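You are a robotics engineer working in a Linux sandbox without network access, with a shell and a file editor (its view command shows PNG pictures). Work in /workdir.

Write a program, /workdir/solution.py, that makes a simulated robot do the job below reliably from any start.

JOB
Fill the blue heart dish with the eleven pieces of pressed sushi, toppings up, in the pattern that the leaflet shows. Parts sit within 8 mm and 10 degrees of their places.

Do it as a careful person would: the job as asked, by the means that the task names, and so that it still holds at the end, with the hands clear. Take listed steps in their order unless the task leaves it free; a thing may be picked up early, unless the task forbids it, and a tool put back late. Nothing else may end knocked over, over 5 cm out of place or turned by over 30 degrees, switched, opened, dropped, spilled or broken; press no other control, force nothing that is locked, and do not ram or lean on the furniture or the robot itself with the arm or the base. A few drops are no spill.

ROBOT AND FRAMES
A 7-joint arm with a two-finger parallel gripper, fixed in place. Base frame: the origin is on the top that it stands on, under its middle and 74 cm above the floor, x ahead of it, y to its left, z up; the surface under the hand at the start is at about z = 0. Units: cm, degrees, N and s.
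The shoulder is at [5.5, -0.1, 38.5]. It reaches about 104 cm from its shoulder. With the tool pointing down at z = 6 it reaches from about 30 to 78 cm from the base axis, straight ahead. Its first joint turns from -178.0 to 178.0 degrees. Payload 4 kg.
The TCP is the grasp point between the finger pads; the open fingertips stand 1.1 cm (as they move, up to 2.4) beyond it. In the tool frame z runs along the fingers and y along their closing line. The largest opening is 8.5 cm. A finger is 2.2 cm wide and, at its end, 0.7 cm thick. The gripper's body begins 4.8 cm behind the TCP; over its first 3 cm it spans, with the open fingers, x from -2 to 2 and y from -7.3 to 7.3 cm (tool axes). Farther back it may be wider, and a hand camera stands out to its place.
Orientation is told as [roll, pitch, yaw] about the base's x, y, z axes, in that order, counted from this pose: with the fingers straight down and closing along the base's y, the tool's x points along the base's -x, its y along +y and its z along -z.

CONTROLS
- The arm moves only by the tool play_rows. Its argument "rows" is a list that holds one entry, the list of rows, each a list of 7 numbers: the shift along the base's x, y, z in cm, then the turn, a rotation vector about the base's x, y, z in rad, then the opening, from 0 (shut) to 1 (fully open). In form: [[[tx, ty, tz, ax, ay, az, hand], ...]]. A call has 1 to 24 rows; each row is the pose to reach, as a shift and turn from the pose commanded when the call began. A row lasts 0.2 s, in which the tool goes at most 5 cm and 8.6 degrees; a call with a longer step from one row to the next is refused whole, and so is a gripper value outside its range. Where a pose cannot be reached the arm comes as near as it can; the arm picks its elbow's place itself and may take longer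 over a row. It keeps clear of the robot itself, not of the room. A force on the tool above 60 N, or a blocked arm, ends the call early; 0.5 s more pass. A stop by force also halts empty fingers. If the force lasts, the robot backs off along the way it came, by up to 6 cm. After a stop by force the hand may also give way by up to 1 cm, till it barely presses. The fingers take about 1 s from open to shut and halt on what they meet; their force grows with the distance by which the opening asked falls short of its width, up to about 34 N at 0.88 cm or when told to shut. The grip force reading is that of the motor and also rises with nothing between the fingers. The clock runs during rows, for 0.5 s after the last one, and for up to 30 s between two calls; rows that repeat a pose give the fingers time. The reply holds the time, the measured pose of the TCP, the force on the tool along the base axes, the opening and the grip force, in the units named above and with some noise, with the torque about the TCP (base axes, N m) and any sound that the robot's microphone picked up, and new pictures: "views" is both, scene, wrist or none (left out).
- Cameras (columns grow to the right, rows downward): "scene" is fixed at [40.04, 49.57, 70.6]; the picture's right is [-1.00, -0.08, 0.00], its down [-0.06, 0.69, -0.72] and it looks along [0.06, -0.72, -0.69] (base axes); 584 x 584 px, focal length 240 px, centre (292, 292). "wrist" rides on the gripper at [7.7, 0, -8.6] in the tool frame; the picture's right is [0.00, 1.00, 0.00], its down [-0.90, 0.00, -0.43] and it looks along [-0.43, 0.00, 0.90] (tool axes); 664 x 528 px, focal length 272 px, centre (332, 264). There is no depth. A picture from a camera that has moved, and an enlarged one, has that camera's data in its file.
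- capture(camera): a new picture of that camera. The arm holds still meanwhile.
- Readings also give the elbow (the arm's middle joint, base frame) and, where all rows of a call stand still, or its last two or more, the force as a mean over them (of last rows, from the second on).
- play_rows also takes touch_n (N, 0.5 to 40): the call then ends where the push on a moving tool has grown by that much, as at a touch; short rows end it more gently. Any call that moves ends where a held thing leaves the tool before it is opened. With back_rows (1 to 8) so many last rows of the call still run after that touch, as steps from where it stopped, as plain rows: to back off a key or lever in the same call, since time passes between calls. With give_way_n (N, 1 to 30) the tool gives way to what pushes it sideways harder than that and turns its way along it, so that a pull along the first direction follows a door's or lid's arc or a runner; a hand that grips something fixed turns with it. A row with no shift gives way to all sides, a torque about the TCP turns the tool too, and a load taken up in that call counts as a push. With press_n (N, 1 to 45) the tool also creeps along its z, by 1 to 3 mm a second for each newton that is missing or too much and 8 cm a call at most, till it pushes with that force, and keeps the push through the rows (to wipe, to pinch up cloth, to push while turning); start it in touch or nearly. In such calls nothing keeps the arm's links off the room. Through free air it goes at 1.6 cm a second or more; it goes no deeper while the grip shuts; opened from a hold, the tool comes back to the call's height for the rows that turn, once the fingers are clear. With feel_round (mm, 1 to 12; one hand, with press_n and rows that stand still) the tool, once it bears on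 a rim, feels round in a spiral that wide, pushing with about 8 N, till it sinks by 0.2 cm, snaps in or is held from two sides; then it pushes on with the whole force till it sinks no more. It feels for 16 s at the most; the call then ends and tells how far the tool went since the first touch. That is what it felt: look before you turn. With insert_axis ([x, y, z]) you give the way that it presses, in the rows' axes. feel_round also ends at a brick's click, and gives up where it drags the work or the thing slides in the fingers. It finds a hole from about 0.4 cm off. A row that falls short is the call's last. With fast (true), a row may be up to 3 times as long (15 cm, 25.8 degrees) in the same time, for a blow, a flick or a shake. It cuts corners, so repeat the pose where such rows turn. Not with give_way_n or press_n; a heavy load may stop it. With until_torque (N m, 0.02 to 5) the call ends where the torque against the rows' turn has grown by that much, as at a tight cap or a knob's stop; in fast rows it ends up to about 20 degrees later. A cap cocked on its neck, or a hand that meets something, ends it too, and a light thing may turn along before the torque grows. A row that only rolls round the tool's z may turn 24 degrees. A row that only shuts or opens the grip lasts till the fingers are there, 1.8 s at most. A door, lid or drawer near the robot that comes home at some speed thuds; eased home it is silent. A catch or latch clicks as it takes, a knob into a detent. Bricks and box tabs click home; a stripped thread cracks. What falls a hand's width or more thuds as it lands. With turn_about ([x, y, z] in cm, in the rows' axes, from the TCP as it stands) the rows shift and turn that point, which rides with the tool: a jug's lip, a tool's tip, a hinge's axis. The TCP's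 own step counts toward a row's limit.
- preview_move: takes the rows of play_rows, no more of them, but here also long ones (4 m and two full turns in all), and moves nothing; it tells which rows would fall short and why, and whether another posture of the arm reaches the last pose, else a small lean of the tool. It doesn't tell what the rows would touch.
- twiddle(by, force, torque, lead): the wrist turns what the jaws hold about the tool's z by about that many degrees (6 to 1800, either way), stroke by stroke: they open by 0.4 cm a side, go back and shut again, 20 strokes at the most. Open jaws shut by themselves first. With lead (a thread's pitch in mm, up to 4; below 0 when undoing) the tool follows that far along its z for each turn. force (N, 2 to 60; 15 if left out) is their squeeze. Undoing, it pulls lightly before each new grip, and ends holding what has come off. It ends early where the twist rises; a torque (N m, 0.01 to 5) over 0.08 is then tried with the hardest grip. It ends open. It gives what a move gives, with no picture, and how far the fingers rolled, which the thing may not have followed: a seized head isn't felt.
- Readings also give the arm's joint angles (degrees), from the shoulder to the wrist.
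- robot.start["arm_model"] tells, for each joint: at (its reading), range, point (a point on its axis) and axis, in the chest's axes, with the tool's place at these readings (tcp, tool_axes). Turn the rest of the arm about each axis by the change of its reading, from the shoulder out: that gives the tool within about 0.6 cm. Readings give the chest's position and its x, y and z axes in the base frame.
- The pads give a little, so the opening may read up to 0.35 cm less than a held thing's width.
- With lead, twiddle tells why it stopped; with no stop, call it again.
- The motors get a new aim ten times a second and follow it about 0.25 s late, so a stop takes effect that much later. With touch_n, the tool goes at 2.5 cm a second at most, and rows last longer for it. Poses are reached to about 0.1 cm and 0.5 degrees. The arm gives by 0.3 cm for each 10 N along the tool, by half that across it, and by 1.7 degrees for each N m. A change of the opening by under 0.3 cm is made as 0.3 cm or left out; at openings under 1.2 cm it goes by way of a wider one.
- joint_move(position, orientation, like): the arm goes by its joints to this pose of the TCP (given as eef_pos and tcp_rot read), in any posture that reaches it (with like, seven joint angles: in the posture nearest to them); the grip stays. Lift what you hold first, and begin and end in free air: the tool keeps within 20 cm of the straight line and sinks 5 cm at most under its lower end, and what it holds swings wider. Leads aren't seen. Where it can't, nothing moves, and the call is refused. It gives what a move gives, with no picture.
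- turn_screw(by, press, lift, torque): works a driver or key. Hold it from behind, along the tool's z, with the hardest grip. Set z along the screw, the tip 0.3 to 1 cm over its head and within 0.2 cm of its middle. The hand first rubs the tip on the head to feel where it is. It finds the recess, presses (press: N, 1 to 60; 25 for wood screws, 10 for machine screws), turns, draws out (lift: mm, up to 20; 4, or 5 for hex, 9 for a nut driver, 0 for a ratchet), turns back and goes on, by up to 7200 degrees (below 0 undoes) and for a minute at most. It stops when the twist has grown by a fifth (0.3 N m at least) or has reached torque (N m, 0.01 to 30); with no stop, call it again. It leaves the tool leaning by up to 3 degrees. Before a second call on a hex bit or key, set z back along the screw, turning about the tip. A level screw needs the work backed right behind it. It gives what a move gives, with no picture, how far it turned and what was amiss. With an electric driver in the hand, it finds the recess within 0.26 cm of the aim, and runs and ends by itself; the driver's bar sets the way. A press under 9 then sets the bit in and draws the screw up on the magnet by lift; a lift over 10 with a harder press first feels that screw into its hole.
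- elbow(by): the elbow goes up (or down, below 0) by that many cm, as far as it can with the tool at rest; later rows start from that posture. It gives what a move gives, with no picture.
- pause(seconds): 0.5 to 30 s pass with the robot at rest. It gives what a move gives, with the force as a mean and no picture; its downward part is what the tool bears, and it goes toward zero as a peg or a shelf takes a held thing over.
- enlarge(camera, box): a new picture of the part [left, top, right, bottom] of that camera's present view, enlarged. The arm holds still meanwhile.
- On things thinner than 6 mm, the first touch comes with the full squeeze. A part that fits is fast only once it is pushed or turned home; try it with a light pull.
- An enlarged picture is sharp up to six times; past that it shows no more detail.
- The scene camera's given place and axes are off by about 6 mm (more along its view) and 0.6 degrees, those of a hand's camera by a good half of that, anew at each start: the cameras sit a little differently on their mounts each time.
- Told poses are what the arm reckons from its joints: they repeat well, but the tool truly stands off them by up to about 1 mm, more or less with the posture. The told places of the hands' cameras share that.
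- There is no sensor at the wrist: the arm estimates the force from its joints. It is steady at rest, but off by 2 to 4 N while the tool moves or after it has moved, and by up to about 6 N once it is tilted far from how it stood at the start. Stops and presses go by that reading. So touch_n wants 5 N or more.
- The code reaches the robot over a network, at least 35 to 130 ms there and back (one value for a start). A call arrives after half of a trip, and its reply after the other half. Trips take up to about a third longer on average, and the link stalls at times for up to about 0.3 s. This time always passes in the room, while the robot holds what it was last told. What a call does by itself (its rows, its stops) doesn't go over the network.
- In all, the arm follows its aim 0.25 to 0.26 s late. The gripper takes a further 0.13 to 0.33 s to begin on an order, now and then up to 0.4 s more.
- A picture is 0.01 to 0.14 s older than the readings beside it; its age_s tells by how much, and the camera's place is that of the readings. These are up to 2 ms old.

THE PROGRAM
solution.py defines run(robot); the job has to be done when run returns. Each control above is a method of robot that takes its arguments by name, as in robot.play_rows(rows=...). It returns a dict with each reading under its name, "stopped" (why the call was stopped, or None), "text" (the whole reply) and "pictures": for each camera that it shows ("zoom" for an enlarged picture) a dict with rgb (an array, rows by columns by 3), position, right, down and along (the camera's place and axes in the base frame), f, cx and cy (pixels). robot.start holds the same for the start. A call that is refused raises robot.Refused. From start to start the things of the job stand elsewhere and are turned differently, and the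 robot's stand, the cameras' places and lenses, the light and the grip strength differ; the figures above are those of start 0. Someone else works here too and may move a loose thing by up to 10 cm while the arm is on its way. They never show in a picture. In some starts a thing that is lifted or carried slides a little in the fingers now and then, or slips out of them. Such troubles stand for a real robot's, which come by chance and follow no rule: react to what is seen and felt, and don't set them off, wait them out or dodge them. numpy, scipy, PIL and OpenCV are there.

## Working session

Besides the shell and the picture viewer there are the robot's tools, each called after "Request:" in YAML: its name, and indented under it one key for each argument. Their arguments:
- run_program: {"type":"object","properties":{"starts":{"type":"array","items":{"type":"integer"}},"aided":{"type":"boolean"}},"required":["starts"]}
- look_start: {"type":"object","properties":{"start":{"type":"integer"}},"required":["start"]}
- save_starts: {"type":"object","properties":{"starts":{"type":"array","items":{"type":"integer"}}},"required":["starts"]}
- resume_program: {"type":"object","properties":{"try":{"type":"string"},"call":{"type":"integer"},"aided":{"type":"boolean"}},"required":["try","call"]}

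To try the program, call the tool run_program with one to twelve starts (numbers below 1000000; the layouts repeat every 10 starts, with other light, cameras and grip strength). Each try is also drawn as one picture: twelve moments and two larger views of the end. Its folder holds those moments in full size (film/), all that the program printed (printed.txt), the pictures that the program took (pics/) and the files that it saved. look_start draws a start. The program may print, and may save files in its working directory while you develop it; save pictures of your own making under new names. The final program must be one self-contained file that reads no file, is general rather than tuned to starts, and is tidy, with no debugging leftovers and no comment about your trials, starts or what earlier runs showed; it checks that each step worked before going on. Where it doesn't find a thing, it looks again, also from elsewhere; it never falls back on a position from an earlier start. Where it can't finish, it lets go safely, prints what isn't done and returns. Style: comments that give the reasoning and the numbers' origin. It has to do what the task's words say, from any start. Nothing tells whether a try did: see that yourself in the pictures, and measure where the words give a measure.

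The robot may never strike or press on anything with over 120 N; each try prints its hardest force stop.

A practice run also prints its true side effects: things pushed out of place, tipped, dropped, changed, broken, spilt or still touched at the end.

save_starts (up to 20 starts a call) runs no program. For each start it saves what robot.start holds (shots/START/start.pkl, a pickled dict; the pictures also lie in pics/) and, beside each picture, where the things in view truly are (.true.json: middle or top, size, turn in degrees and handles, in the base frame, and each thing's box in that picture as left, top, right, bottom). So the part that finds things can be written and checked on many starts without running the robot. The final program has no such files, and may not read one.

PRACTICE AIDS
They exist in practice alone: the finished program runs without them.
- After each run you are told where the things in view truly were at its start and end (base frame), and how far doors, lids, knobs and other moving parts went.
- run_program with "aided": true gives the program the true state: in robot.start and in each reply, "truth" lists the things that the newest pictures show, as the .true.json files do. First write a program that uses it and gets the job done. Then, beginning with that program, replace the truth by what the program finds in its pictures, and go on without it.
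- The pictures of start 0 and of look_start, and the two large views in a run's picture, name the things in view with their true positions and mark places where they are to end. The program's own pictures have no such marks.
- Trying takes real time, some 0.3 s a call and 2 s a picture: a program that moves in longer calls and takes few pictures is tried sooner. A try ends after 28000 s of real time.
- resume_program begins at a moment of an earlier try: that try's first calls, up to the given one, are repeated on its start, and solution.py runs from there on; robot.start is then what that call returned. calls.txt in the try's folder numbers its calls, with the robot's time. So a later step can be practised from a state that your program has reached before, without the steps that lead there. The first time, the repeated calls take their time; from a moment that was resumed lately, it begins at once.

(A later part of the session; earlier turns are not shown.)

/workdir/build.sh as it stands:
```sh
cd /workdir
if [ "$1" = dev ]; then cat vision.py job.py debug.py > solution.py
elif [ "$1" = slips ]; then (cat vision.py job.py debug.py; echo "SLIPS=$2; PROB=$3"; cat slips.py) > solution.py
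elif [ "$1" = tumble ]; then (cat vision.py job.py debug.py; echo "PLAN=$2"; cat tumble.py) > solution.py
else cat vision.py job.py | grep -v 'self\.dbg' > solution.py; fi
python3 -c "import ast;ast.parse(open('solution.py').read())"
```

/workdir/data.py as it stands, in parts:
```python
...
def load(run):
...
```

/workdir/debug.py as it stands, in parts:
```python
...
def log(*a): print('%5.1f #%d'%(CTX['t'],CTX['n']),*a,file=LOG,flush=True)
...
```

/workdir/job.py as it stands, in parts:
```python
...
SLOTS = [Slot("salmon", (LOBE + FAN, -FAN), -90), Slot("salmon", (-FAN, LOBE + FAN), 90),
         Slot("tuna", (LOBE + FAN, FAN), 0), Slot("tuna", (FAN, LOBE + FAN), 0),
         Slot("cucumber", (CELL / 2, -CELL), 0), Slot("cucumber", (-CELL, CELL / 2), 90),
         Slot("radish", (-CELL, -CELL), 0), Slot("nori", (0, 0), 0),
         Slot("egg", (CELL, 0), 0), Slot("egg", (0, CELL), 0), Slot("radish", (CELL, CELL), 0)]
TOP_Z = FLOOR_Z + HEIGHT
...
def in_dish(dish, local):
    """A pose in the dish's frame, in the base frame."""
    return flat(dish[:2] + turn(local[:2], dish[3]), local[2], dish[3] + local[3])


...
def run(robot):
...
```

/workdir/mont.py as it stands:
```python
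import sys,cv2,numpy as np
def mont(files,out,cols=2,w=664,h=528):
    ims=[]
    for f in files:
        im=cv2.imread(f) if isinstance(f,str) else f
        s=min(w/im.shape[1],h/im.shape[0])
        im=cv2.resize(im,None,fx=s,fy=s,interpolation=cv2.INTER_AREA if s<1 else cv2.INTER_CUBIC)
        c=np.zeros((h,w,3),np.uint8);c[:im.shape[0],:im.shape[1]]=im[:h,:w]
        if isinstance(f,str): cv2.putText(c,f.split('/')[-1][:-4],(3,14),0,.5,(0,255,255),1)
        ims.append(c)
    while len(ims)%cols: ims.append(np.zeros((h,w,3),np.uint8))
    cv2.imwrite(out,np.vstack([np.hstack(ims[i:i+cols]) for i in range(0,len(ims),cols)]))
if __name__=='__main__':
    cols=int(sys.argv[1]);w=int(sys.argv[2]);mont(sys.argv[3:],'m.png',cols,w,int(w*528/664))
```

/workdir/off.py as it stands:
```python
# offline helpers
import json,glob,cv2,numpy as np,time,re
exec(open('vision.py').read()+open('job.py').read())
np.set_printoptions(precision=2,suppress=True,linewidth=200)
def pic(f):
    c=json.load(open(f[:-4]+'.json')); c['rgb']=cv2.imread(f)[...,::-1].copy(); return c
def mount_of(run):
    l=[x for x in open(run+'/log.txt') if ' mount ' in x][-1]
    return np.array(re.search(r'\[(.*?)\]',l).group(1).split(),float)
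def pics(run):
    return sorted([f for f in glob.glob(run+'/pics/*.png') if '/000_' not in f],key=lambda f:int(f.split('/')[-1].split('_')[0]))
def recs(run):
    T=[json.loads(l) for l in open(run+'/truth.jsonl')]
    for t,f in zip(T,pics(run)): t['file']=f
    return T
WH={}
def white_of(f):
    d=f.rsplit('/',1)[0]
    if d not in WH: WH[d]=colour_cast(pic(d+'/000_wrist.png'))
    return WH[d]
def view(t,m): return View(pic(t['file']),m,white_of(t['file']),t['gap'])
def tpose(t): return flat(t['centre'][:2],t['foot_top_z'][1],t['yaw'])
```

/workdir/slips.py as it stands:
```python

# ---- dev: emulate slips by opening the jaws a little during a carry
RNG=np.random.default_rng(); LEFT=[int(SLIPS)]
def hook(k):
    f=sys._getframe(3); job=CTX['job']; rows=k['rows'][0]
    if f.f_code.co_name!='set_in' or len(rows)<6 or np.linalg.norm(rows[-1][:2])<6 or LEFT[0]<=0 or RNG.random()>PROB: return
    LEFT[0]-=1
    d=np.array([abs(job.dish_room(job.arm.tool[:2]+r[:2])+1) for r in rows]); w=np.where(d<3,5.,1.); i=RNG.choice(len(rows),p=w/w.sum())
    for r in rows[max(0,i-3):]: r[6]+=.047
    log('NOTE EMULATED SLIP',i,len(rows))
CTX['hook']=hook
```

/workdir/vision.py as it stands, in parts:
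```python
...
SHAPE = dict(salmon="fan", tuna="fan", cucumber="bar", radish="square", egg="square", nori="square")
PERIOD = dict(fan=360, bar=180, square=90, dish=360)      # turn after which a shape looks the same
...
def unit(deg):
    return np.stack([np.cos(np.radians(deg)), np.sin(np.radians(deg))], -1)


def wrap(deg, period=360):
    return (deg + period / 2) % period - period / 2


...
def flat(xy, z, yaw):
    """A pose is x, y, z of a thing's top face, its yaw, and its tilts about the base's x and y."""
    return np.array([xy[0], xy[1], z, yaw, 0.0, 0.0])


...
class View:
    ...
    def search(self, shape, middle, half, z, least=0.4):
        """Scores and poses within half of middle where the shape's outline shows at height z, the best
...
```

```bash
cd /workdir; cat > meas.py <<'EOF'
exec(open('off.py').read())
E={400:((31.0,-9.9,-120),"30.1 -17.5 -164;37.0 -5.1 16;38.4 -10.0 -74;34.9 -16.2 -75;31.2 -5.9 -165;27.7 -12.1 -75;26.5 -7.2 -75;34.6 -11.9 -75;33.6 -8.7 -166;31.5 -12.8 -75;30.5 -9.5 -165"),
401:((34.6,1.5,-138),"31.5 -5.2 178;41.8 4.2 -3;41.5 -0.9 -93;36.4 -5.6 -92;30.8 0.5 -92;36.1 5.3 -3;31.0 5.6 178;37.4 -1.5 -92;34.1 -1.1 176;37.4 1.8 -91;34.2 2.1 177"),
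402:((33.8,-6.7,-128),"31.8 -14.1 -173;40.3 -2.9 7;41.0 -7.9 -82;36.8 -13.4 -83;34.6 -2.8 -173;30.2 -8.4 -83;29.6 -3.4 -173;37.0 -9.2 -83;33.7 -9.6 -174;36.5 -6.0 -83;33.3 -6.3 -173"),
403:((34.4,-5.0,-141),"30.7 -11.7 174;41.7 -2.9 -6;35.6 -12.2 -96;41.1 -7.8 -97;30.5 -5.7 84;36.1 -1.3 -6;37.0 -8.1 175;31.0 -0.8 -96;37.4 -4.8 175;33.6 -7.8 -96;34.1 -4.4 174"),
404:((37.5,-6.1,-112),"37.6 -13.6 -156;42.9 -0.6 24;42.3 -11.7 -66;44.8 -5.2 -67;37.3 -2.1 -157;34.4 -8.8 -67;41.3 -7.6 -156;32.6 -4.1 -67;40.0 -4.5 -157;38.2 -8.9 -67;36.9 -5.9 -157"),
405:((35.1,-8.5,-131),"32.8 -15.9 -175;41.9 -5.1 4;37.6 -15.5 -86;42.2 -10.0 -85;36.1 -4.7 -176;31.3 -10.1 -86;38.2 -11.3 -176;30.9 -5.0 -88;34.7 -11.5 -175;37.9 -7.9 -86;34.7 -8.2 -176"),
406:((32.7,-5.2,-131),"30.3 -12.4 -176;39.4 -1.7 4;35.2 -12.0 -86;39.9 -6.5 -84;33.7 -1.2 -176;29.0 -6.5 -87;35.8 -7.7 -177;28.6 -1.5 -86;35.6 -4.4 -177;32.3 -8.0 -88;32.3 -4.7 -176"),
407:((35.9,-4.5,-135),"32.9 -11.6 -179;42.9 -1.5 -1;43.0 -6.6 -90;38.0 -11.5 -89;37.2 -0.6 -180;32.0 -5.8 -90;32.2 -0.8 180;38.7 -7.4 -90;38.8 -4.0 180;35.3 -7.4 -90;35.5 -4.1 180"),
408:((35.8,-5.2,-163),"30.0 -10.0 152;43.3 -5.7 -27;34.5 -12.4 -117;41.1 -10.3 -117;38.6 -2.3 152;31.8 -4.4 62;37.0 -9.0 152;34.3 0.0 -117;38.4 -5.9 154;34.1 -7.4 -117;35.6 -4.5 151"),
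409:((37.2,-5.1,-130),"35.1 -12.4 -174;44.0 -1.5 5;40.0 -11.9 -84;44.4 -6.5 -85;33.6 -6.8 -84;38.1 -1.2 5;33.0 -1.7 -84;40.4 -7.8 -85;40.0 -4.4 -173;37.0 -8.0 -84;36.7 -4.7 -175")}
K=['salmon']*2+['tuna']*2+['cucumber']*2+['radish']*2+['egg']*2+['nori']
def meas(E):
  for s,(d,txt) in E.items():
    P=np.array([r.split() for r in txt.split(';')],float); dish=flat(np.array(d[:2])-(7.68-4.95*2**.5)*unit(d[2]+90),2.1,d[2]+45); e=[];a=[]
    for sl in SLOTS:
        p=in_dish(dish,flat(sl.xy,TOP_Z,sl.yaw)); q=min((q for k,q in zip(K,P) if k==sl.kind),key=lambda q:np.linalg.norm(q[:2]-p[:2]))
        e.append(10*np.linalg.norm(q[:2]-p[:2])); a.append(abs(wrap(q[2]-p[3],PERIOD[SHAPE[sl.kind]])))
    print(s,'max %.1f mm %.0f deg'%(max(e),max(a)))
meas(E)
EOF
python3 meas.py; python3 - <<'EOF'
exec(open('/workdir/off.py').read())
F=pics('runs/054_start409'); print(' '.join('%s:%d'%(f.split('/')[-1].split('_')[0],json.load(open(f[:-4]+'.json'))['position'][2]) for f in F))
EOF
```

```text
400 max 2.4 mm 1 deg
401 max 2.3 mm 2 deg
402 max 2.1 mm 1 deg
403 max 1.5 mm 1 deg
404 max 2.8 mm 1 deg
405 max 3.3 mm 2 deg
406 max 2.4 mm 2 deg
407 max 2.2 mm 1 deg
408 max 2.7 mm 2 deg
409 max 2.6 mm 2 deg
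002:40 005:40 007:40 010:40 012:36 015:36 017:23 021:25 025:23 028:40 031:40 033:40 036:40 039:40 042:40 046:22 049:15 066:16 067:16 070:13 071:13 075:16 077:24 080:20 083:13 092:14 097:24 099:40 101:40 103:40 106:40 108:40 110:40 113:40 115:40 117:40 119:40 123:40 126:40 129:40 131:40 133:40 135:40 138:40 142:24 146:20 149:13 157:14 162:24 164:40 166:40 168:40 170:40 173:40 175:40 198:24 201:40 203:40 205:40 207:40 209:40 211:40 214:40 216:40 218:40 220:40 222:40 241:24 243:40 245:40 247:40 249:40 252:40 255:40 258:24 262:22 264:16 272:16 273:16 276:13 277:13 280:16 282:24 286:23 288:16 300:16 301:16 304:14 305:14 308:16 311:24 314:23 316:16 324:16 328:24 330:40 333:40 336:40 338:40 340:40 342:40 344:40 354:24 356:40 358:40 360:40 362:40 365:40 367:40 370:24 374:23 376:16 385:16 386:16 389:14 390:14 393:16 395:24 398:22 400:15 409:16 413:24 415:40 417:40 420:40 422:40 424:40 426:40 428:40 436:24 439:22 441:15 449:16 456:24 458:40 460:40 462:40 464:40 466:40 468:40 486:24 488:40 490:40 492:40 494:40 497:40 499:40 517:24 519:40 521:40 523:40 525:40 527:40 529:40 534:24 538:23 540:16 548:16 552:24 554:40 556:40 558:40 560:40 562:40 564:40 574:24 576:40 578:40 580:40 582:40 584:40 586:40 605:24 607:40 610:40 612:40 614:40 616:40 618:40 623:24 626:23 628:16 636:16 640:24 642:40 645:40 647:40 649:40 651:40 653:40 663:24 665:40 667:40 669:40 671:40 673:40 675:40 694:24 696:40 698:40 700:40 702:40 704:40 706:40 710:24 713:23 715:16 723:16 724:16 728:13 729:13 732:16 734:24 737:22 739:15 747:15 751:24 753:40 755:40 757:40 759:40 761:40 763:40 766:24 769:22 771:15 780:16 781:16 784:12 785:12 788:16 790:24 793:23 796:23 798:16 806:16 807:16 810:14 811:14 814:16 816:24 819:23 821:16 829:16 830:16 833:14 834:14 837:16 839:24 842:23 844:16 853:16 854:16 857:14 858:14 861:16 863:24 866:23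 868:16 876:16 877:16 880:14 881:14 884:16 886:24 889:23 891:16 899:16 900:16 903:14 904:14 907:16 909:24
```

View /workdir/runs/054_start409/film.png

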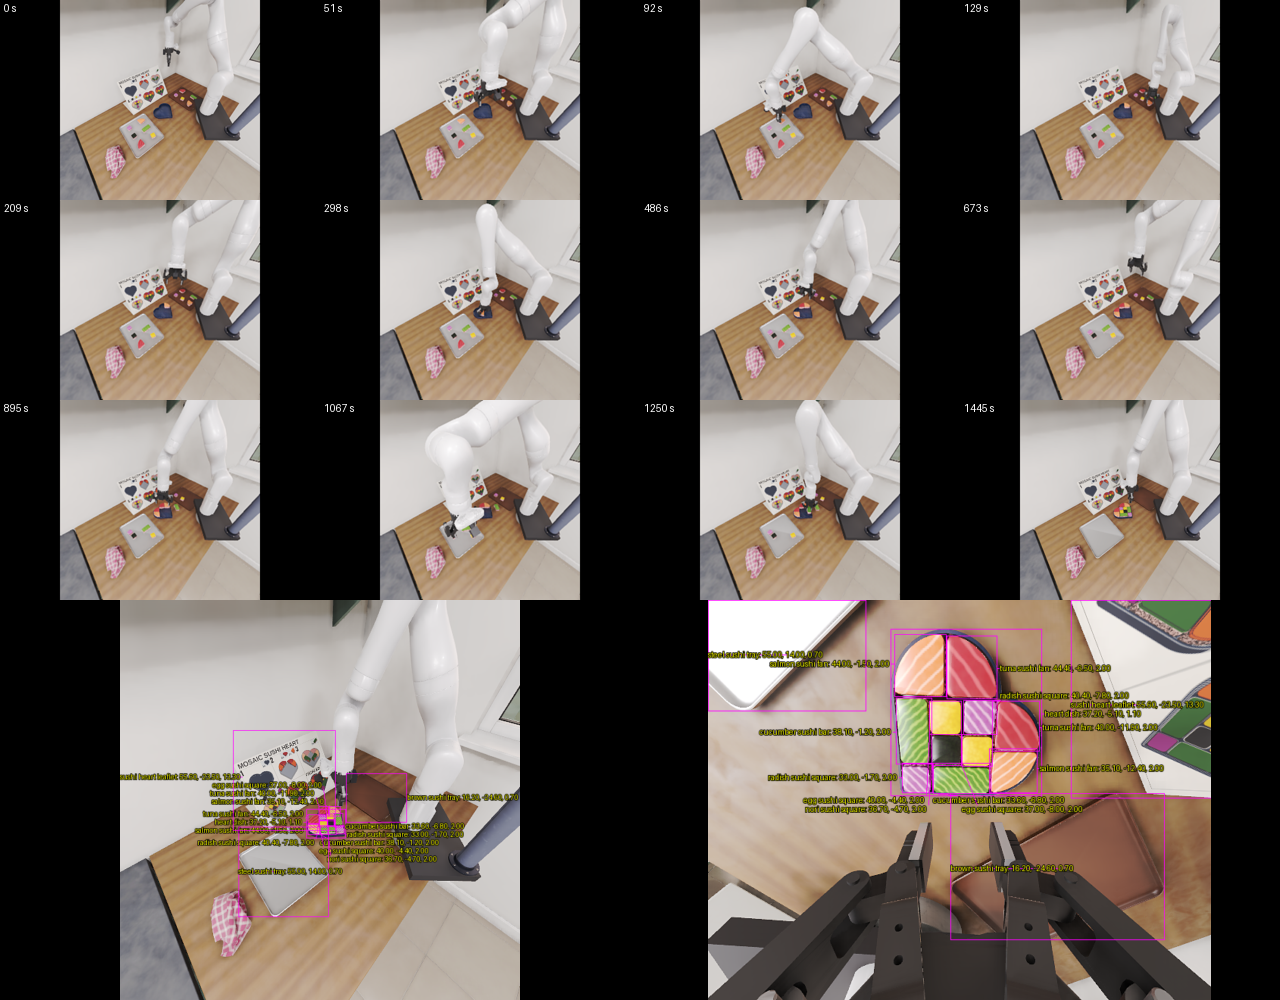

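```bash
cd /workdir && python3 mont.py 6 220 $(for n in 083 092 099 110 123 135 149 157 164 170 207 218 316 324 330 340 360 250 400 409 415 424 441 449 458 464 494 525 540 548 554 560 582 614 636 642 649 671 747 753 759 ; do ls runs/054_start409/pics/${n}_*.png 2>/dev/null; done)
```

```text
(no output)
```

View /workdir/m.png

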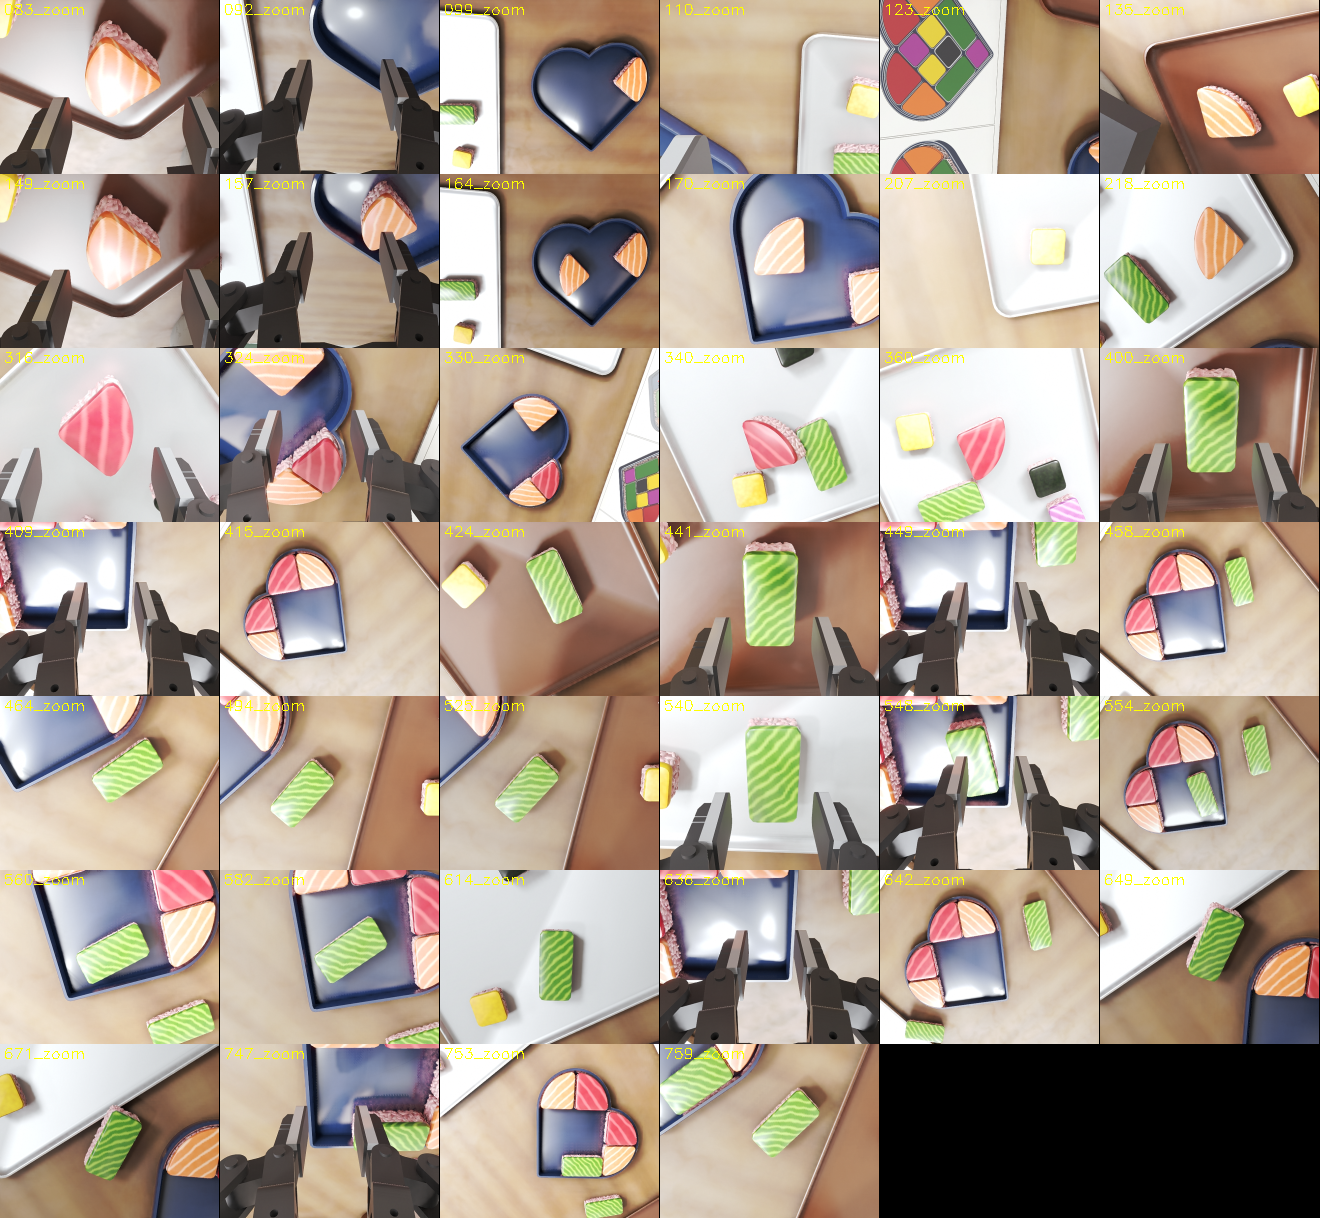

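```bash
cd /workdir && bash build.sh dev && cat > ev7.py <<'EOF'
import glob,re,sys,numpy as np,collections
rows=[]
for R in sorted(sum([glob.glob(g) for g in sys.argv[1:]],[])):
    try: L=open(R+'/log.txt').read().splitlines()
    except Exception: continue
    out=[]
    for i,l in enumerate(L):
        m=re.search(r'#\d+ pick True .* gap ([\d.]+) -> ([\d.]+) ([\d.]+) N',l)
        if not m: continue
        n=next((x for x in L[i+1:i+6] if 'in_hand' in x),None)
        if n is None: continue
        a,g,f=map(float,m.groups()); lost='LOST' in n; z=float(re.search(r'\[(.*?)\]',n).group(1).split()[2])
        c=next(x for x in L[i::-1] if ' close_in ' in x); slot=int(re.search(r'close_in (\d+)',c).group(1))
        rows.append((slot,a,g,f,lost,z)); out.append('%d:%.2f/%.1f%s'%(slot,a,f,'!!LOST' if lost else '(%.1f)'%z)) if slot<6 or lost else None
    print(R[5:],' '.join(out))
A=np.array(rows)
for name,s in (('fan',A[:,0]<4),('bar',(A[:,0]>=4)&(A[:,0]<6)),('sq',A[:,0]>=6)):
    for lo,hi in((0,.45),(.45,.75),(.75,1.2),(1.2,3),(3,7),(7,99)):
        k=s&(A[:,3]>=lo)&(A[:,3]<hi)
        if k.any(): print(name,lo,hi,k.sum(),'lost',int(A[k,4].sum()),'z %.2f'%np.mean(A[k&(A[:,4]==0),5]))
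    print(collections.Counter(A[s,1].tolist()))
EOF
python3 ev7.py 'runs/036*' 'runs/051*' 'runs/052*' 'runs/053*'
```

```text
036_start130 0:4.40/0.0(0.4) 1:4.40/0.2(0.3) 2:4.40/14.2(0.0) 3:4.40/15.1(0.2) 4:3.00/0.8(0.1) 5:3.00/0.3(0.3)
036_start131 0:4.40/15.8(0.2) 1:4.40/15.9(0.1) 2:4.40/1.0(0.3) 3:4.40/0.8(0.1) 4:3.00/0.5(0.1) 5:3.00/0.5(0.1)
036_start132 0:4.40/0.7(0.3) 1:4.40/0.5(0.2) 2:4.40/0.8(0.1) 3:4.40/0.5(0.3) 4:3.00/1.4(-0.1) 5:3.00/0.7(0.3)
036_start133 0:4.40/0.7(0.3) 1:4.40/1.7(0.2) 2:4.35/0.6(0.2) 3:4.40/1.5(0.2) 4:3.00/0.7!!LOST 4:3.00/0.8!!LOST 4:3.00/0.6(-0.7) 5:3.00/0.3(0.4)
036_start134 0:4.40/0.7(0.3) 1:4.35/0.6(0.3) 2:4.40/0.9(0.2) 3:4.40/0.4(0.2) 4:3.00/1.1(0.0) 5:3.00/0.7(0.2)
036_start135 0:4.30/1.3(0.4) 1:4.40/0.8(0.2) 2:4.40/0.4(0.1) 3:4.40/0.4(0.2) 4:2.95/1.4(-0.0) 5:3.00/0.9(0.3)
036_start136 0:4.40/0.4(0.3) 0:4.40/1.0(-0.2) 1:4.40/0.6(0.2) 2:4.40/0.6(0.3) 3:4.40/0.1!!LOST
036_start137 0:4.40/0.3(0.4) 1:4.40/0.8(0.1) 2:4.40/0.9(0.2) 3:4.40/1.0(0.1) 4:3.00/0.8(-0.1) 5:3.00/0.7(0.1)
036_start138 0:4.40/1.0(0.2) 1:4.40/0.5(0.2) 2:4.40/0.2(0.2) 3:4.40/0.6(0.2) 4:3.00/1.2(0.1) 5:3.00/0.8(-0.1)
036_start139 0:4.35/0.8(0.3) 1:4.40/0.6(0.2) 2:4.40/1.2(0.3) 3:4.40/0.7(0.3) 4:3.00/1.0(-0.1) 5:3.00/0.8(0.4)
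036_start144 0:4.40/0.3(0.3) 1:4.40/0.1(0.2) 2:4.40/0.8(0.2) 3:4.40/1.1(0.3) 4:3.00/1.1(0.2) 5:3.00/1.0(0.1)
036_start147 0:4.40/0.7(0.2) 1:4.35/0.5(0.3) 2:4.40/1.2(0.3) 3:4.40/1.0(0.2) 4:3.00/0.7(0.1) 5:3.00/0.6(0.0)
051_start200 0:4.40/1.3(0.4) 1:4.40/0.2(0.3) 2:4.40/1.0(0.3) 3:4.40/1.1(0.1) 4:3.00/1.2(0.3) 5:3.00/1.2(0.2)
051_start310 0:4.35/1.2(0.2) 1:4.40/0.8(0.2) 2:4.40/0.4(0.3) 3:4.40/0.6(0.3) 4:3.00/0.7(0.2) 5:3.00/1.5(0.2)
051_start314 0:4.40/0.8(0.3) 1:4.40/11.4(0.2) 2:4.40/0.6(0.3) 3:4.40/0.2(0.2) 4:3.00/0.1(0.0) 5:3.00/0.3(0.3)
051_start329 0:4.40/0.6(0.5) 1:4.40/0.3(0.3) 2:4.40/0.6(0.3) 3:4.40/0.2(0.2) 4:3.00/0.8(-0.0) 5:3.00/1.4(0.1)
051_start333 0:4.40/0.9(0.4) 1:4.40/0.9(0.3) 2:4.40/0.4(0.1) 3:4.40/16.7(0.4) 4:3.00/0.9(0.2) 5:3.00/1.2(0.1)
051_start337 0:4.40/0.5(-0.3) 1:4.40/0.2(0.3) 2:4.40/15.9(0.2) 3:4.40/0.7(0.2) 4:3.00/1.0(0.1) 5:3.00/1.2(0.1)
051_start340 0:4.40/8.1(0.2) 1:4.40/0.6(0.2) 2:4.40/1.1(0.3) 3:4.40/0.5(0.4) 4:3.00/0.5(0.3) 5:3.00/0.9(0.2)
051_start355 0:4.40/0.8(0.2) 1:4.40/0.7(0.3) 2:4.35/1.2(0.1) 3:4.40/0.7(0.2) 4:3.00/1.0(0.0) 5:3.00/1.2(0.3)
052_start200 0:4.40/0.7(0.4) 1:4.40/0.7(0.3) 2:4.40/0.3(0.3) 3:4.40/1.4(0.1) 4:3.00/1.1(0.1) 5:3.00/0.8(0.1) 5:3.00/0.4(0.4)
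052_start311 
052_start321 0:4.40/0.5(0.3) 1:4.40/6.0!!LOST 1:4.40/0.5(0.0) 2:4.40/12.0(0.2) 3:4.40/0.2(0.1) 4:3.00/0.6(0.1) 5:3.00/0.4(0.2) 5:3.00/1.1(0.1)
052_start345 0:4.40/0.4(0.5) 1:4.40/1.1(0.1) 2:4.40/0.7(0.2) 3:4.40/0.4(0.3) 4:3.00/1.1(-0.2) 5:3.00/1.0(0.5) 5:3.00/0.9(0.1)
053_start133 0:4.40/0.2(0.3) 1:4.40/0.7(-0.3) 2:4.40/0.9(0.3) 3:4.40/0.5(0.2) 4:3.00/0.9(-0.5) 5:3.00/1.2(0.3)
053_start200 0:4.40/0.5(0.5) 1:4.40/1.0(0.2) 2:4.40/0.1(0.2) 3:4.40/0.5(0.1) 4:3.00/1.3(0.2) 5:3.00/1.2(0.1)
053_start305 0:4.40/8.1(0.3) 1:4.40/1.1(0.3) 2:4.40/1.5(0.4) 3:4.40/0.6(0.0) 4:3.00/0.9(0.1) 5:3.00/1.2(0.1)
053_start308 0:4.40/0.7(0.1) 1:4.40/0.8(-0.3) 2:4.35/0.8(-0.0) 3:4.35/1.0(0.2) 4:3.00/0.8!!LOST 4:3.00/1.2(-0.2) 5:3.00/0.7(-0.6)
053_start311 0:4.40/0.5(0.3) 1:4.40/1.0(0.3) 2:4.40/0.4(0.1) 3:4.35/0.9(-0.0) 4:3.00/1.5(-0.1) 5:3.00/0.7(0.2)
053_start323 0:4.40/0.6(0.2) 1:4.40/0.7(0.1) 2:4.40/0.3(0.1) 3:4.40/0.4(0.2) 4:3.00/0.4(0.4) 5:3.00/0.9(-0.2)
053_start330 0:4.40/0.6(0.3) 1:4.35/5.1(0.1) 2:4.40/13.2(0.1) 3:4.40/19.2(0.1) 4:3.00/1.2(-0.0) 5:3.00/0.8(0.1)
fan 0 0.45 27 lost 1 z 0.25
fan 0.45 0.75 40 lost 0 z 0.23
fan 0.75 1.2 31 lost 0 z 0.17
fan 1.2 3 10 lost 0 z 0.26
fan 3 7 2 lost 1 z 0.06
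fan 7 99 12 lost 0 z 0.18
Counter({4.4: 111, 4.35: 10, 4.3: 1})
bar 0 0.45 7 lost 0 z 0.29
bar 0.45 0.75 14 lost 1 z 0.04
bar 0.75 1.2 26 lost 2 z 0.07
bar 1.2 3 17 lost 0 z 0.09
Counter({3.0: 63, 2.95: 1})
sq 0 0.45 15 lost 0 z 0.18
sq 0.45 0.75 28 lost 0 z 0.19
sq 0.75 1.2 60 lost 0 z 0.18
sq 1.2 3 46 lost 0 z 0.18
Counter({3.0: 147, 2.95: 1, 2.85: 1})
```

Request:
run_program:
  starts: [409]
  aided: true

```text
start 409: the program ran to its end; ended at 661 s after 474 calls; force stops 0; side effects: none; picture: runs/055_start409/film.png
truly, at the start (base frame, cm): heart dish middle [37.2, -5.1, 1.1], turned -130.0 degrees; salmon sushi fan middle [56.3, 4.3, 1.6], turned -130.0 degrees; salmon sushi fan middle [14.8, -15.5, 1.6], turned -56.0 degrees; tuna sushi fan middle [18.0, -34.2, 1.6], turned -136.0 degrees; tuna sushi fan middle [54.2, 23.1, 1.6], turned -45.0 degrees; cucumber sushi bar middle [51.4, 11.3, 1.6], turned -136.0 degrees; cucumber sushi bar middle [8.3, -23.9, 1.6], turned -50.0 degrees; radish sushi square middle [64.2, 11.3, 1.6], turned -132.0 degrees; radish sushi square middle [25.5, -27.1, 1.6], turned -142.0 degrees; egg sushi square middle [45.9, 16.8, 1.6], turned -150.0 degrees; egg sushi square middle [19.7, -21.7, 1.6], turned -124.0 degrees; nori sushi square middle [59.4, 17.4, 1.6], turned -137.0 degrees; sushi heart leaflet middle [55.6, -23.5, 13.3], turned -136.0 degrees; brown sushi tray middle [16.2, -24.6, 0.7], turned -136.0 degrees
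truly, at the end (base frame, cm): heart dish middle [37.2, -5.1, 1.1], turned -130.0 degrees; salmon sushi fan middle [35.0, -12.4, 2.0], turned -174.0 degrees; salmon sushi fan middle [44.0, -1.5, 2.0], turned 4.0 degrees; tuna sushi fan middle [44.4, -6.5, 2.0], turned -84.0 degrees; tuna sushi fan middle [40.0, -11.9, 2.0], turned -84.0 degrees; cucumber sushi bar middle [37.4, -1.3, 2.0], turned -176.0 degrees; cucumber sushi bar middle [33.5, -6.7, 2.0], turned -85.0 degrees; radish sushi square middle [40.3, -7.7, 2.0], turned -176.0 degrees; radish sushi square middle [32.7, -1.7, 2.9], turned -85.0 degrees; egg sushi square middle [40.0, -4.4, 2.0], turned -175.0 degrees; egg sushi square middle [36.9, -8.1, 2.0], turned -83.0 degrees; nori sushi square middle [36.7, -4.7, 2.0], turned -175.0 degrees; sushi heart leaflet middle [55.6, -23.5, 13.3], turned -136.0 degrees; brown sushi tray middle [16.2, -24.6, 0.7], turned -136.0 degrees; steel sushi tray middle [55.0, 14.0, 0.7], turned -140.0 degrees
All eleven pieces are in place.
```

```bash
cd /workdir; cut -c1-175 runs/055_start409/log.txt | grep -v "elbow\|spot "
```

```text
 12.0 #8 find_dish [ 36.65  -4.53   2.1  276.  ] 4 [0.63 0.89 0.97]
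 29.5 #20 mount [-0.12  0.05 -0.54 -0.16 -0.16 -0.29] [ 36.63  -4.66   2.1  275.17   0.     0.  ] 0.015 [0.88 0.97 0.93 0.96 0.96]
 67.0 #32 survey {'salmon': [[14.7, -15.5, 2.7], [56.1, 4.3, 2.7]], 'tuna': [[17.9, -34.1, 2.7], [54.2, 23.1, 2.7]], 'cucumber': [[8.3, -23.9, 2.7], [51.3, 11.3, 2.7]], 'radis
 77.2 #37 close_in 0 [ 56.17   4.34   2.72 230.08] [  0.  135.    0.    1.6   0. ]
 87.9 #46 pick True [56.09  5.2   3.3   5.08  0.    0.  ] gap 4.35 -> 4.35 0.7 N
 91.7 #49 in_hand  [-0.01 -0.08  0.27  0.04  0.07] q [0.81 0.86 0.86] err [-0.18  0.07  0.02 -0.79] tilt 1
 91.7 #50 dish_under_hand  [0.02 0.   0.08] q0.80
 94.8 #53 in_hand  [ 0.05  0.05  0.11 -0.02 -0.01] q [0.84 0.87 0.87] err [-0.11  0.02  0.17 -0.78] tilt 1
 94.8 #54 dish_under_hand  [0.05 0.04 0.14] q0.59
 99.3 #59 inspect q 94 87 NEW 0 [0.02 0.08 0.84] err [-0.17  0.01 -0.    0.01] tilt 0
 99.3 #59 fill  last q0.91
104.3 #64 close_in 1 [ 14.74 -15.45   2.77 304.12] [  9.68 -45.    16.     1.47   0.  ]
111.5 #69 pick True [  13.82  -15.68    3.41 -100.88   16.      0.  ] gap 4.40 -> 4.24 1.7 N
115.9 #72 in_hand  [-0.11 -0.04  0.34 -0.55 -0.68] q [0.57 0.72 0.81] err [-0.04 -0.11  0.16 -0.39] tilt 0
115.9 #73 dish_under_hand  [-0.03 -0.04 -0.12] q0.77
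119.3 #76 in_hand  [-0.03 -0.05 -0.07  0.09 -0.15] q [0.69 0.78 0.83] err [-0.11 -0.02  0.12  0.13] tilt 0
119.3 #77 dish_under_hand  [-0.01 -0.02 -0.09] q0.64
124.0 #82 inspect q 93 85 86 NEW 1 [-0.01 -0.07 -0.36] err [-0.19  0.05 -0.    0.81] tilt 0
124.0 #82 fill  last q0.91
130.8 #87 close_in 2 [ 54.11  23.04   2.69 315.36] [  0.56 135.     0.     1.35   0.  ]
137.1 #92 pick True [53.25 23.04  3.53 90.36  0.    0.  ] gap 4.40 -> 4.45 0.8 N
142.5 #95 in_hand  [-0.01  0.04 -0.03  0.53  0.04] q [0.95 0.93 0.86] err [-0.21 -0.1  -0.13 -0.29] tilt 1
142.5 #96 dish_under_hand  [ 0.03 -0.   -0.01] q0.89
145.2 #99 in_hand  [-0.03  0.05 -0.05 -0.2  -0.08] q [0.92 0.92 0.85] err [-0.19 -0.01 -0.04 -0.03] tilt 1
145.2 #100 dish_under_hand  [ 0.02 -0.01  0.01] q0.84
150.6 #105 inspect q 92 89 94 94 NEW 2 [-0.01  0.07  0.81] err [-0.06 -0.03 -0.   -0.02] tilt 0
150.6 #105 fill  last q0.92
156.0 #110 close_in 3 [ 17.88 -34.21   2.77 223.52] [  0.5  135.     0.     1.35   0.  ]
163.1 #115 pick True [ 17.91 -33.35   3.61  -1.48   0.     0.  ] gap 4.40 -> 4.48 1.1 N
168.3 #118 in_hand  [ 0.01  0.09 -0.21 -0.27 -0.68] q [0.89 0.9  0.85] err [ 0.01  0.05  0.09 -0.1 ] tilt 1
168.3 #119 dish_under_hand  [-0.03  0.01  0.02] q0.86
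171.9 #122 in_hand  [-0.01 -0.01 -0.14  0.14 -0.04] q [0.93 0.93 0.86] err [-0.15 -0.02 -0.03  0.33] tilt 1
171.9 #123 dish_under_hand  [-0.08  0.01  0.  ] q0.85
176.8 #128 inspect q 91 88 95 95 91 NEW 3 [-0.06 -0.01  0.13] err [-0.06  0.07 -0.   -0.67] tilt 0
176.8 #128 fill  last q0.93
183.0 #133 close_in 4 [  8.24 -23.85   2.82 129.87] [  1.42 180.     2.     1.6  180.  ]
194.1 #142 pick True [  8.27 -23.89   3.58 -50.13   2.     0.  ] gap 2.95 -> 2.79 1.3 N
198.5 #145 in_hand  [ 0.02 -0.09  0.26 -0.18 -0.08] q [0.71 0.89 0.91] err [-0.1   0.08  0.05  0.02] tilt 0
198.5 #146 dish_under_hand  [0.04 0.07 0.12] q0.86
201.8 #149 in_hand  [ 0.02 -0.04  0.04 -0.14  0.09] q [0.66 0.83 0.86] err [-0.1   0.04  0.12  0.18] tilt 0
201.8 #150 dish_under_hand  [0.06 0.07 0.15] q0.79
206.8 #155 inspect q 91 91 87 94 93 87 NEW 4 [-0.02 -0.03 -0.16] err [-0.18  0.06 -0.    0.01] tilt 0
206.8 #155 fill  last q0.93
213.2 #160 close_in 5 [51.26 11.33  2.67 44.16] [0.01 0.   0.   1.6  0.  ]
219.2 #165 pick True [51.26 11.33  3.43 44.16  0.    0.  ] gap 3.00 -> 3.04 1.0 N
225.3 #170 in_hand LOST [-0.    0.   -0.77 -0.1   0.  ] q [0.63 0.5  0.57] 
226.7 #172 fill NOTE failure 1 last q0.93
243.9 #184 NOTE locate [46.43  6.73  2.7 ] merit 0.85 tilt 10 cucumb [48.1, 8.4, 2.1] err [-0.14  0.06  0.1 ] tilt 10
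243.9 #184 hunt NOTE cucumber [48.02  8.5   3.19 35.7   0.    0.  ] tilt 0 ['0.59']
262.8 #192 close_in 5 [48.28  8.65  3.19 36.16] [0.01 0.   0.   1.6  0.  ]
268.8 #197 pick True [48.28  8.65  3.95 36.16  0.    0.  ] gap 3.00 -> 3.04 0.7 N
271.7 #200 in_hand  [-0.07  0.09 -0.23 -0.2   0.87] q [0.7  0.86 0.85] err [ 0.31  0.11  0.22 -0.03] tilt 8
271.7 #201 dish_under_hand  [ 0.01 -0.04 -0.01] q0.86
274.9 #204 in_hand  [ 0.16 -0.05  0.06 -0.29  0.8 ] q [0.75 0.78 0.76] err [ 1.06  0.15  0.3  -0.14] tilt 0
274.9 #205 dish_under_hand  [ 0.02 -0.07 -0.1 ] q0.79
279.6 #210 inspect q 93 92 90 94 93 90 72 NEW 5 [0.07 0.22 0.48] err [ 1.11  0.13 -0.    0.64] tilt 0
279.6 #210 fill  last q0.71
286.9 #215 close_in 6 [64.08 11.34  2.78 48.16] [ 0.03  0.    0.    1.15 90.  ]
292.8 #220 pick True [64.08 11.34  4.   48.16  0.    0.  ] gap 3.00 -> 3.04 1.2 N
297.3 #223 in_hand  [-0.08  0.04  0.22  0.3  -0.18] q [0.89 0.87 0.8 ] err [-0.12  0.    0.12  0.46] tilt 0
297.3 #224 dish_under_hand  [-0.   -0.01 -0.01] q0.84
302.6 #229 in_hand LOST [ 0.01  0.02 -0.08  0.13  0.01] q [0.58 0.59 0.56] 
303.6 #230 NOTE set_down [64.08 11.34  4.   48.16  0.    0.  ]
314.0 #236 fill NOTE failure 1 last q0.93
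331.7 #252 NOTE locate [64.73 11.78  2.7 ] merit 0.86 tilt 3 radish [64.6, 12.0, 1.6] err [-0.18  0.01  0.1 ] tilt 0
331.7 #252 hunt NOTE radish [  64.47   12.03    2.8  -131.92    0.      0.  ] tilt 0 ['0.85']
347.4 #261 close_in 6 [ 25.4  -27.01   2.72  39.32] [  0.   270.     0.     1.15 180.  ]
353.3 #266 pick True [ 25.4  -27.01   3.93 -50.68   0.     0.  ] gap 3.00 -> 3.00 0.5 N
357.3 #269 in_hand  [-0.09  0.06  0.26  0.19  0.11] q [0.88 0.87 0.8 ] err [-0.21  0.07 -0.04  0.38] tilt 0
357.3 #270 dish_under_hand  [-0.01 -0.08 -0.02] q0.83
360.1 #273 in_hand  [ 0.01 -0.03  0.22  0.08  0.57] q [0.67 0.62 0.62] err [ 0.19  0.11 -0.79  0.25] tilt 31
360.1 #274 dish_under_hand  [-0.02 -0.06 -0.03] q0.75
367.7 #281 inspect q 89 91 91 95 93 89 72 67 86 72 NEW 6 [ 0.33 -0.32  0.09] err [ 0.   -0.14 -1.8   0.23] tilt 52
367.7 #281 fill NOTE failure 2 last q0.60
383.8 #293 NOTE locate [32.28 -1.44  2.7 ] merit 0.68 tilt 50 radish [32.7, -1.8, 3.0] err [-0.18  0.06 -0.01] tilt 52
383.8 #293 hunt NOTE radish [ 31.63  -1.81   3.73   5.41   3.74 -50.07] tilt 50 ['0.37']
415.1 #300 NOTE relay pick True [32.76 -1.68  5.79  5.    5.   -0.87] gap 3.00 -> 3.04 1.5 N
419.0 #302 NOTE set_down [51.52 11.43  5.5  14.06  5.   -0.87]
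427.3 #308 relay NOTE done radish True
450.4 #323 NOTE locate [52.35 11.7   2.7 ] merit 0.81 tilt 5 radish [52.5, 11.6, 1.6] err [-0.16 -0.05  0.07] tilt 0
450.4 #323 hunt NOTE radish [ 52.39  11.6    2.77 104.16   0.     0.  ] tilt 0 ['0.81']
483.8 #330 NOTE relay pick True [52.53 11.64  3.18 14.16  5.    0.  ] gap 3.00 -> 3.08 0.7 N
486.2 #332 NOTE set_down [57.72 11.35  3.61 12.4   5.    0.  ]
494.3 #338 relay NOTE done radish True
515.2 #352 NOTE locate [57.51 11.38  2.7 ] merit 0.82 tilt 3 radish [57.6, 11.3, 1.6] err [-0.09  0.01  0.09] tilt 0
515.2 #352 hunt NOTE radish [  57.5    11.36    2.83 -167.59    0.      0.  ] tilt 0 ['0.82']
515.2 #352 measure_neighbours NOTE ['err [-0.14  0.03  0.09  0.24] tilt 0', 'err [-0.15  0.02  0.08  0.07] tilt 0'] ['0.84', '0.79']
539.3 #361 close_in 6 [  57.55   11.38    2.83 -167.66] [  0.   180.     0.     1.15 270.  ]
545.2 #366 pick True [57.55 11.38  4.04 12.34  0.    0.  ] gap 3.00 -> 3.00 1.1 N
549.6 #369 in_hand  [-0.04  0.03  0.25 -0.03 -0.6 ] q [0.86 0.88 0.82] err [-0.06  0.03  0.15  0.15] tilt 0
549.6 #370 dish_under_hand  [ 0.02 -0.03 -0.09] q0.85
555.4 #375 in_hand  [ 0.06  0.02 -0.57 -0.38 -0.09] q [0.55 0.58 0.55] err [ 0.31  0.08 -0.62  0.08] tilt 41
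555.4 #376 dish_under_hand  [ 0.   -0.07 -0.09] q0.74
559.9 #381 inspect q 89 91 91 94 93 92 89 73 shift 5 [ 0.01 -0.9 ]
559.9 #381 fill  last q0.68
566.9 #386 close_in 7 [59.25 17.43  2.71 42.88] [ 0.01  0.    0.    1.15 90.  ]
573.1 #391 pick True [59.25 17.43  3.92 42.88  0.    0.  ] gap 3.00 -> 3.04 0.5 N
577.5 #394 in_hand  [-0.08  0.01  0.31  0.14 -0.02] q [0.92 0.9  0.71] err [-0.15  0.02  0.01  0.25] tilt 0
577.5 #395 dish_under_hand  [-0.02 -0.01 -0.03] q0.89
580.4 #398 in_hand  [-0.01  0.02 -0.02  0.23  0.18] q [0.93 0.89 0.72] err [-0.2   0.03  0.02  0.31] tilt 0
580.4 #399 dish_under_hand  [ 0.01  0.02 -0.04] q0.83
585.2 #404 inspect q 90 92 93 94 94 93 90 71 87 NEW 7 [0.03 0.03 0.16] err [-0.11  0.02 -0.    0.3 ] tilt 0
585.2 #404 fill  last q0.82
593.4 #409 close_in 8 [ 19.61 -21.72   2.88  55.  ] [  0.01 270.     0.     1.15 180.  ]
599.4 #414 pick True [ 19.61 -21.72   4.09 -35.     0.     0.  ] gap 3.00 -> 3.08 1.2 N
603.1 #417 in_hand  [-0.01  0.06  0.19  0.12 -0.56] q [0.93 0.94 0.83] err [-0.06  0.07  0.19  0.26] tilt 0
603.1 #418 dish_under_hand  [-0.04  0.01 -0.01] q0.79
606.1 #421 in_hand  [ 0.04 -0.04 -0.1   0.25 -0.53] q [0.94 0.94 0.79] err [-0.04  0.08  0.22  0.38] tilt 0
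606.1 #422 dish_under_hand  [-0.02 -0.    0.04] q0.75
611.0 #427 inspect q 91 93 93 95 93 94 73 70 85 83 NEW 8 [ 0.02 -0.09  1.31] err [-0.17  0.07 -0.   -0.56] tilt 0 shift 5 [0.01 0.86] shift 6 [-0.42  0.01]
611.0 #427 fill  last q0.93
617.3 #432 close_in 9 [45.81 16.79  2.78 30.01] [ 0.    0.    0.    1.15 90.  ]
624.0 #437 pick True [45.81 16.79  4.   30.01  0.    0.  ] gap 3.00 -> 3.08 1.2 N
627.7 #440 in_hand  [-0.06 -0.    0.27  0.15 -0.18] q [0.94 0.93 0.8 ] err [-0.1   0.02  0.07  0.28] tilt 0
627.7 #441 dish_under_hand  [-0.   -0.01 -0.06] q0.84
630.5 #444 in_hand  [ 0.    0.04 -0.01  0.05 -0.06] q [0.94 0.91 0.79] err [-0.14  0.06  0.09  0.12] tilt 0
630.5 #445 dish_under_hand  [ 0.01 -0.01 -0.03] q0.81
635.3 #450 inspect q 91 93 92 95 94 92 90 70 85 88 87 NEW 9 [-0.03  0.04 -0.08] err [-0.09  0.04 -0.    0.02] tilt 0 shift 5 [-0.01 -0.85] shift 6 [-0.17 -0.01]
635.3 #450 fill  last q0.91
641.2 #455 close_in 10 [  64.5    12.02    2.83 -131.89] [  0.03 180.     0.     1.15 270.  ]
647.1 #460 pick True [64.5  12.02  4.04 48.11  0.    0.  ] gap 3.00 -> 3.04 1.4 N
651.4 #463 in_hand  [-0.07 -0.02  0.35 -0.06 -0.37] q [0.84 0.89 0.84] err [-0.08  0.08  0.25  0.04] tilt 0
651.4 #464 dish_under_hand  [-0.04  0.03  0.06] q0.80
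654.4 #467 in_hand  [ 0.01  0.01 -0.08 -0.16 -0.5 ] q [0.91 0.91 0.8 ] err [-0.04  0.04  0.21 -0.  ] tilt 0
654.4 #468 dish_under_hand  [-0.06  0.04  0.05] q0.76
659.0 #473 inspect q 91 93 92 95 93 94 73 70 87 89 92 87 NEW 10 [-0.03 -0.04 -1.01] err [-0.17  0.04 -0.    0.07] tilt 0 shift 5 [0.01 0.86] shift 6 [0.6  0.01]
659.0 #473 fill  last q0.89
660.6 #474 VERDICT FAIL 1.9/1 1.8/-1 2.5/1 1.4/1 1.1/0 6.4/-1 BAD6(tilt49 z4.9) 4.1/0 0.4/0 1.6/2 0.4/0 0.6/-1
660.6 #474 real 854 s [ 87.  68.  90. 144.  71.  80. 119.]
```

```bash
cd /workdir && cat > t48.py <<'EOF'
exec(open('off.py').read())
import subprocess
T=recs('runs/055_start409')
F=[t['file'] for t in T if t['n'] in (192,200,204,208,210,229,273,277,279,375,379,381,473)]
print([(t['n'],t['tag']) for t in T if 186<t['n']<235 or 268<t['n']<283 or 368<t['n']<383])
subprocess.run(['python3','mont.py','4','330']+F)
EOF
python3 t48.py
```

```text
[(187, 'look_at_dish'), (190, 'close_in'), (192, 'close_in'), (200, 'measure'), (201, 'measure'), (204, 'measure'), (205, 'measure'), (208, 'fill'), (210, 'look_at_dish'), (213, 'close_in'), (215, 'close_in'), (223, 'measure'), (224, 'measure'), (227, 'measure'), (269, 'measure'), (270, 'measure'), (273, 'measure'), (274, 'measure'), (277, 'fill'), (279, 'look_at_dish'), (281, 'look_at_dish'), (369, 'measure'), (370, 'measure'), (373, 'measure'), (376, 'measure'), (379, 'fill'), (381, 'look_at_dish')]
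```

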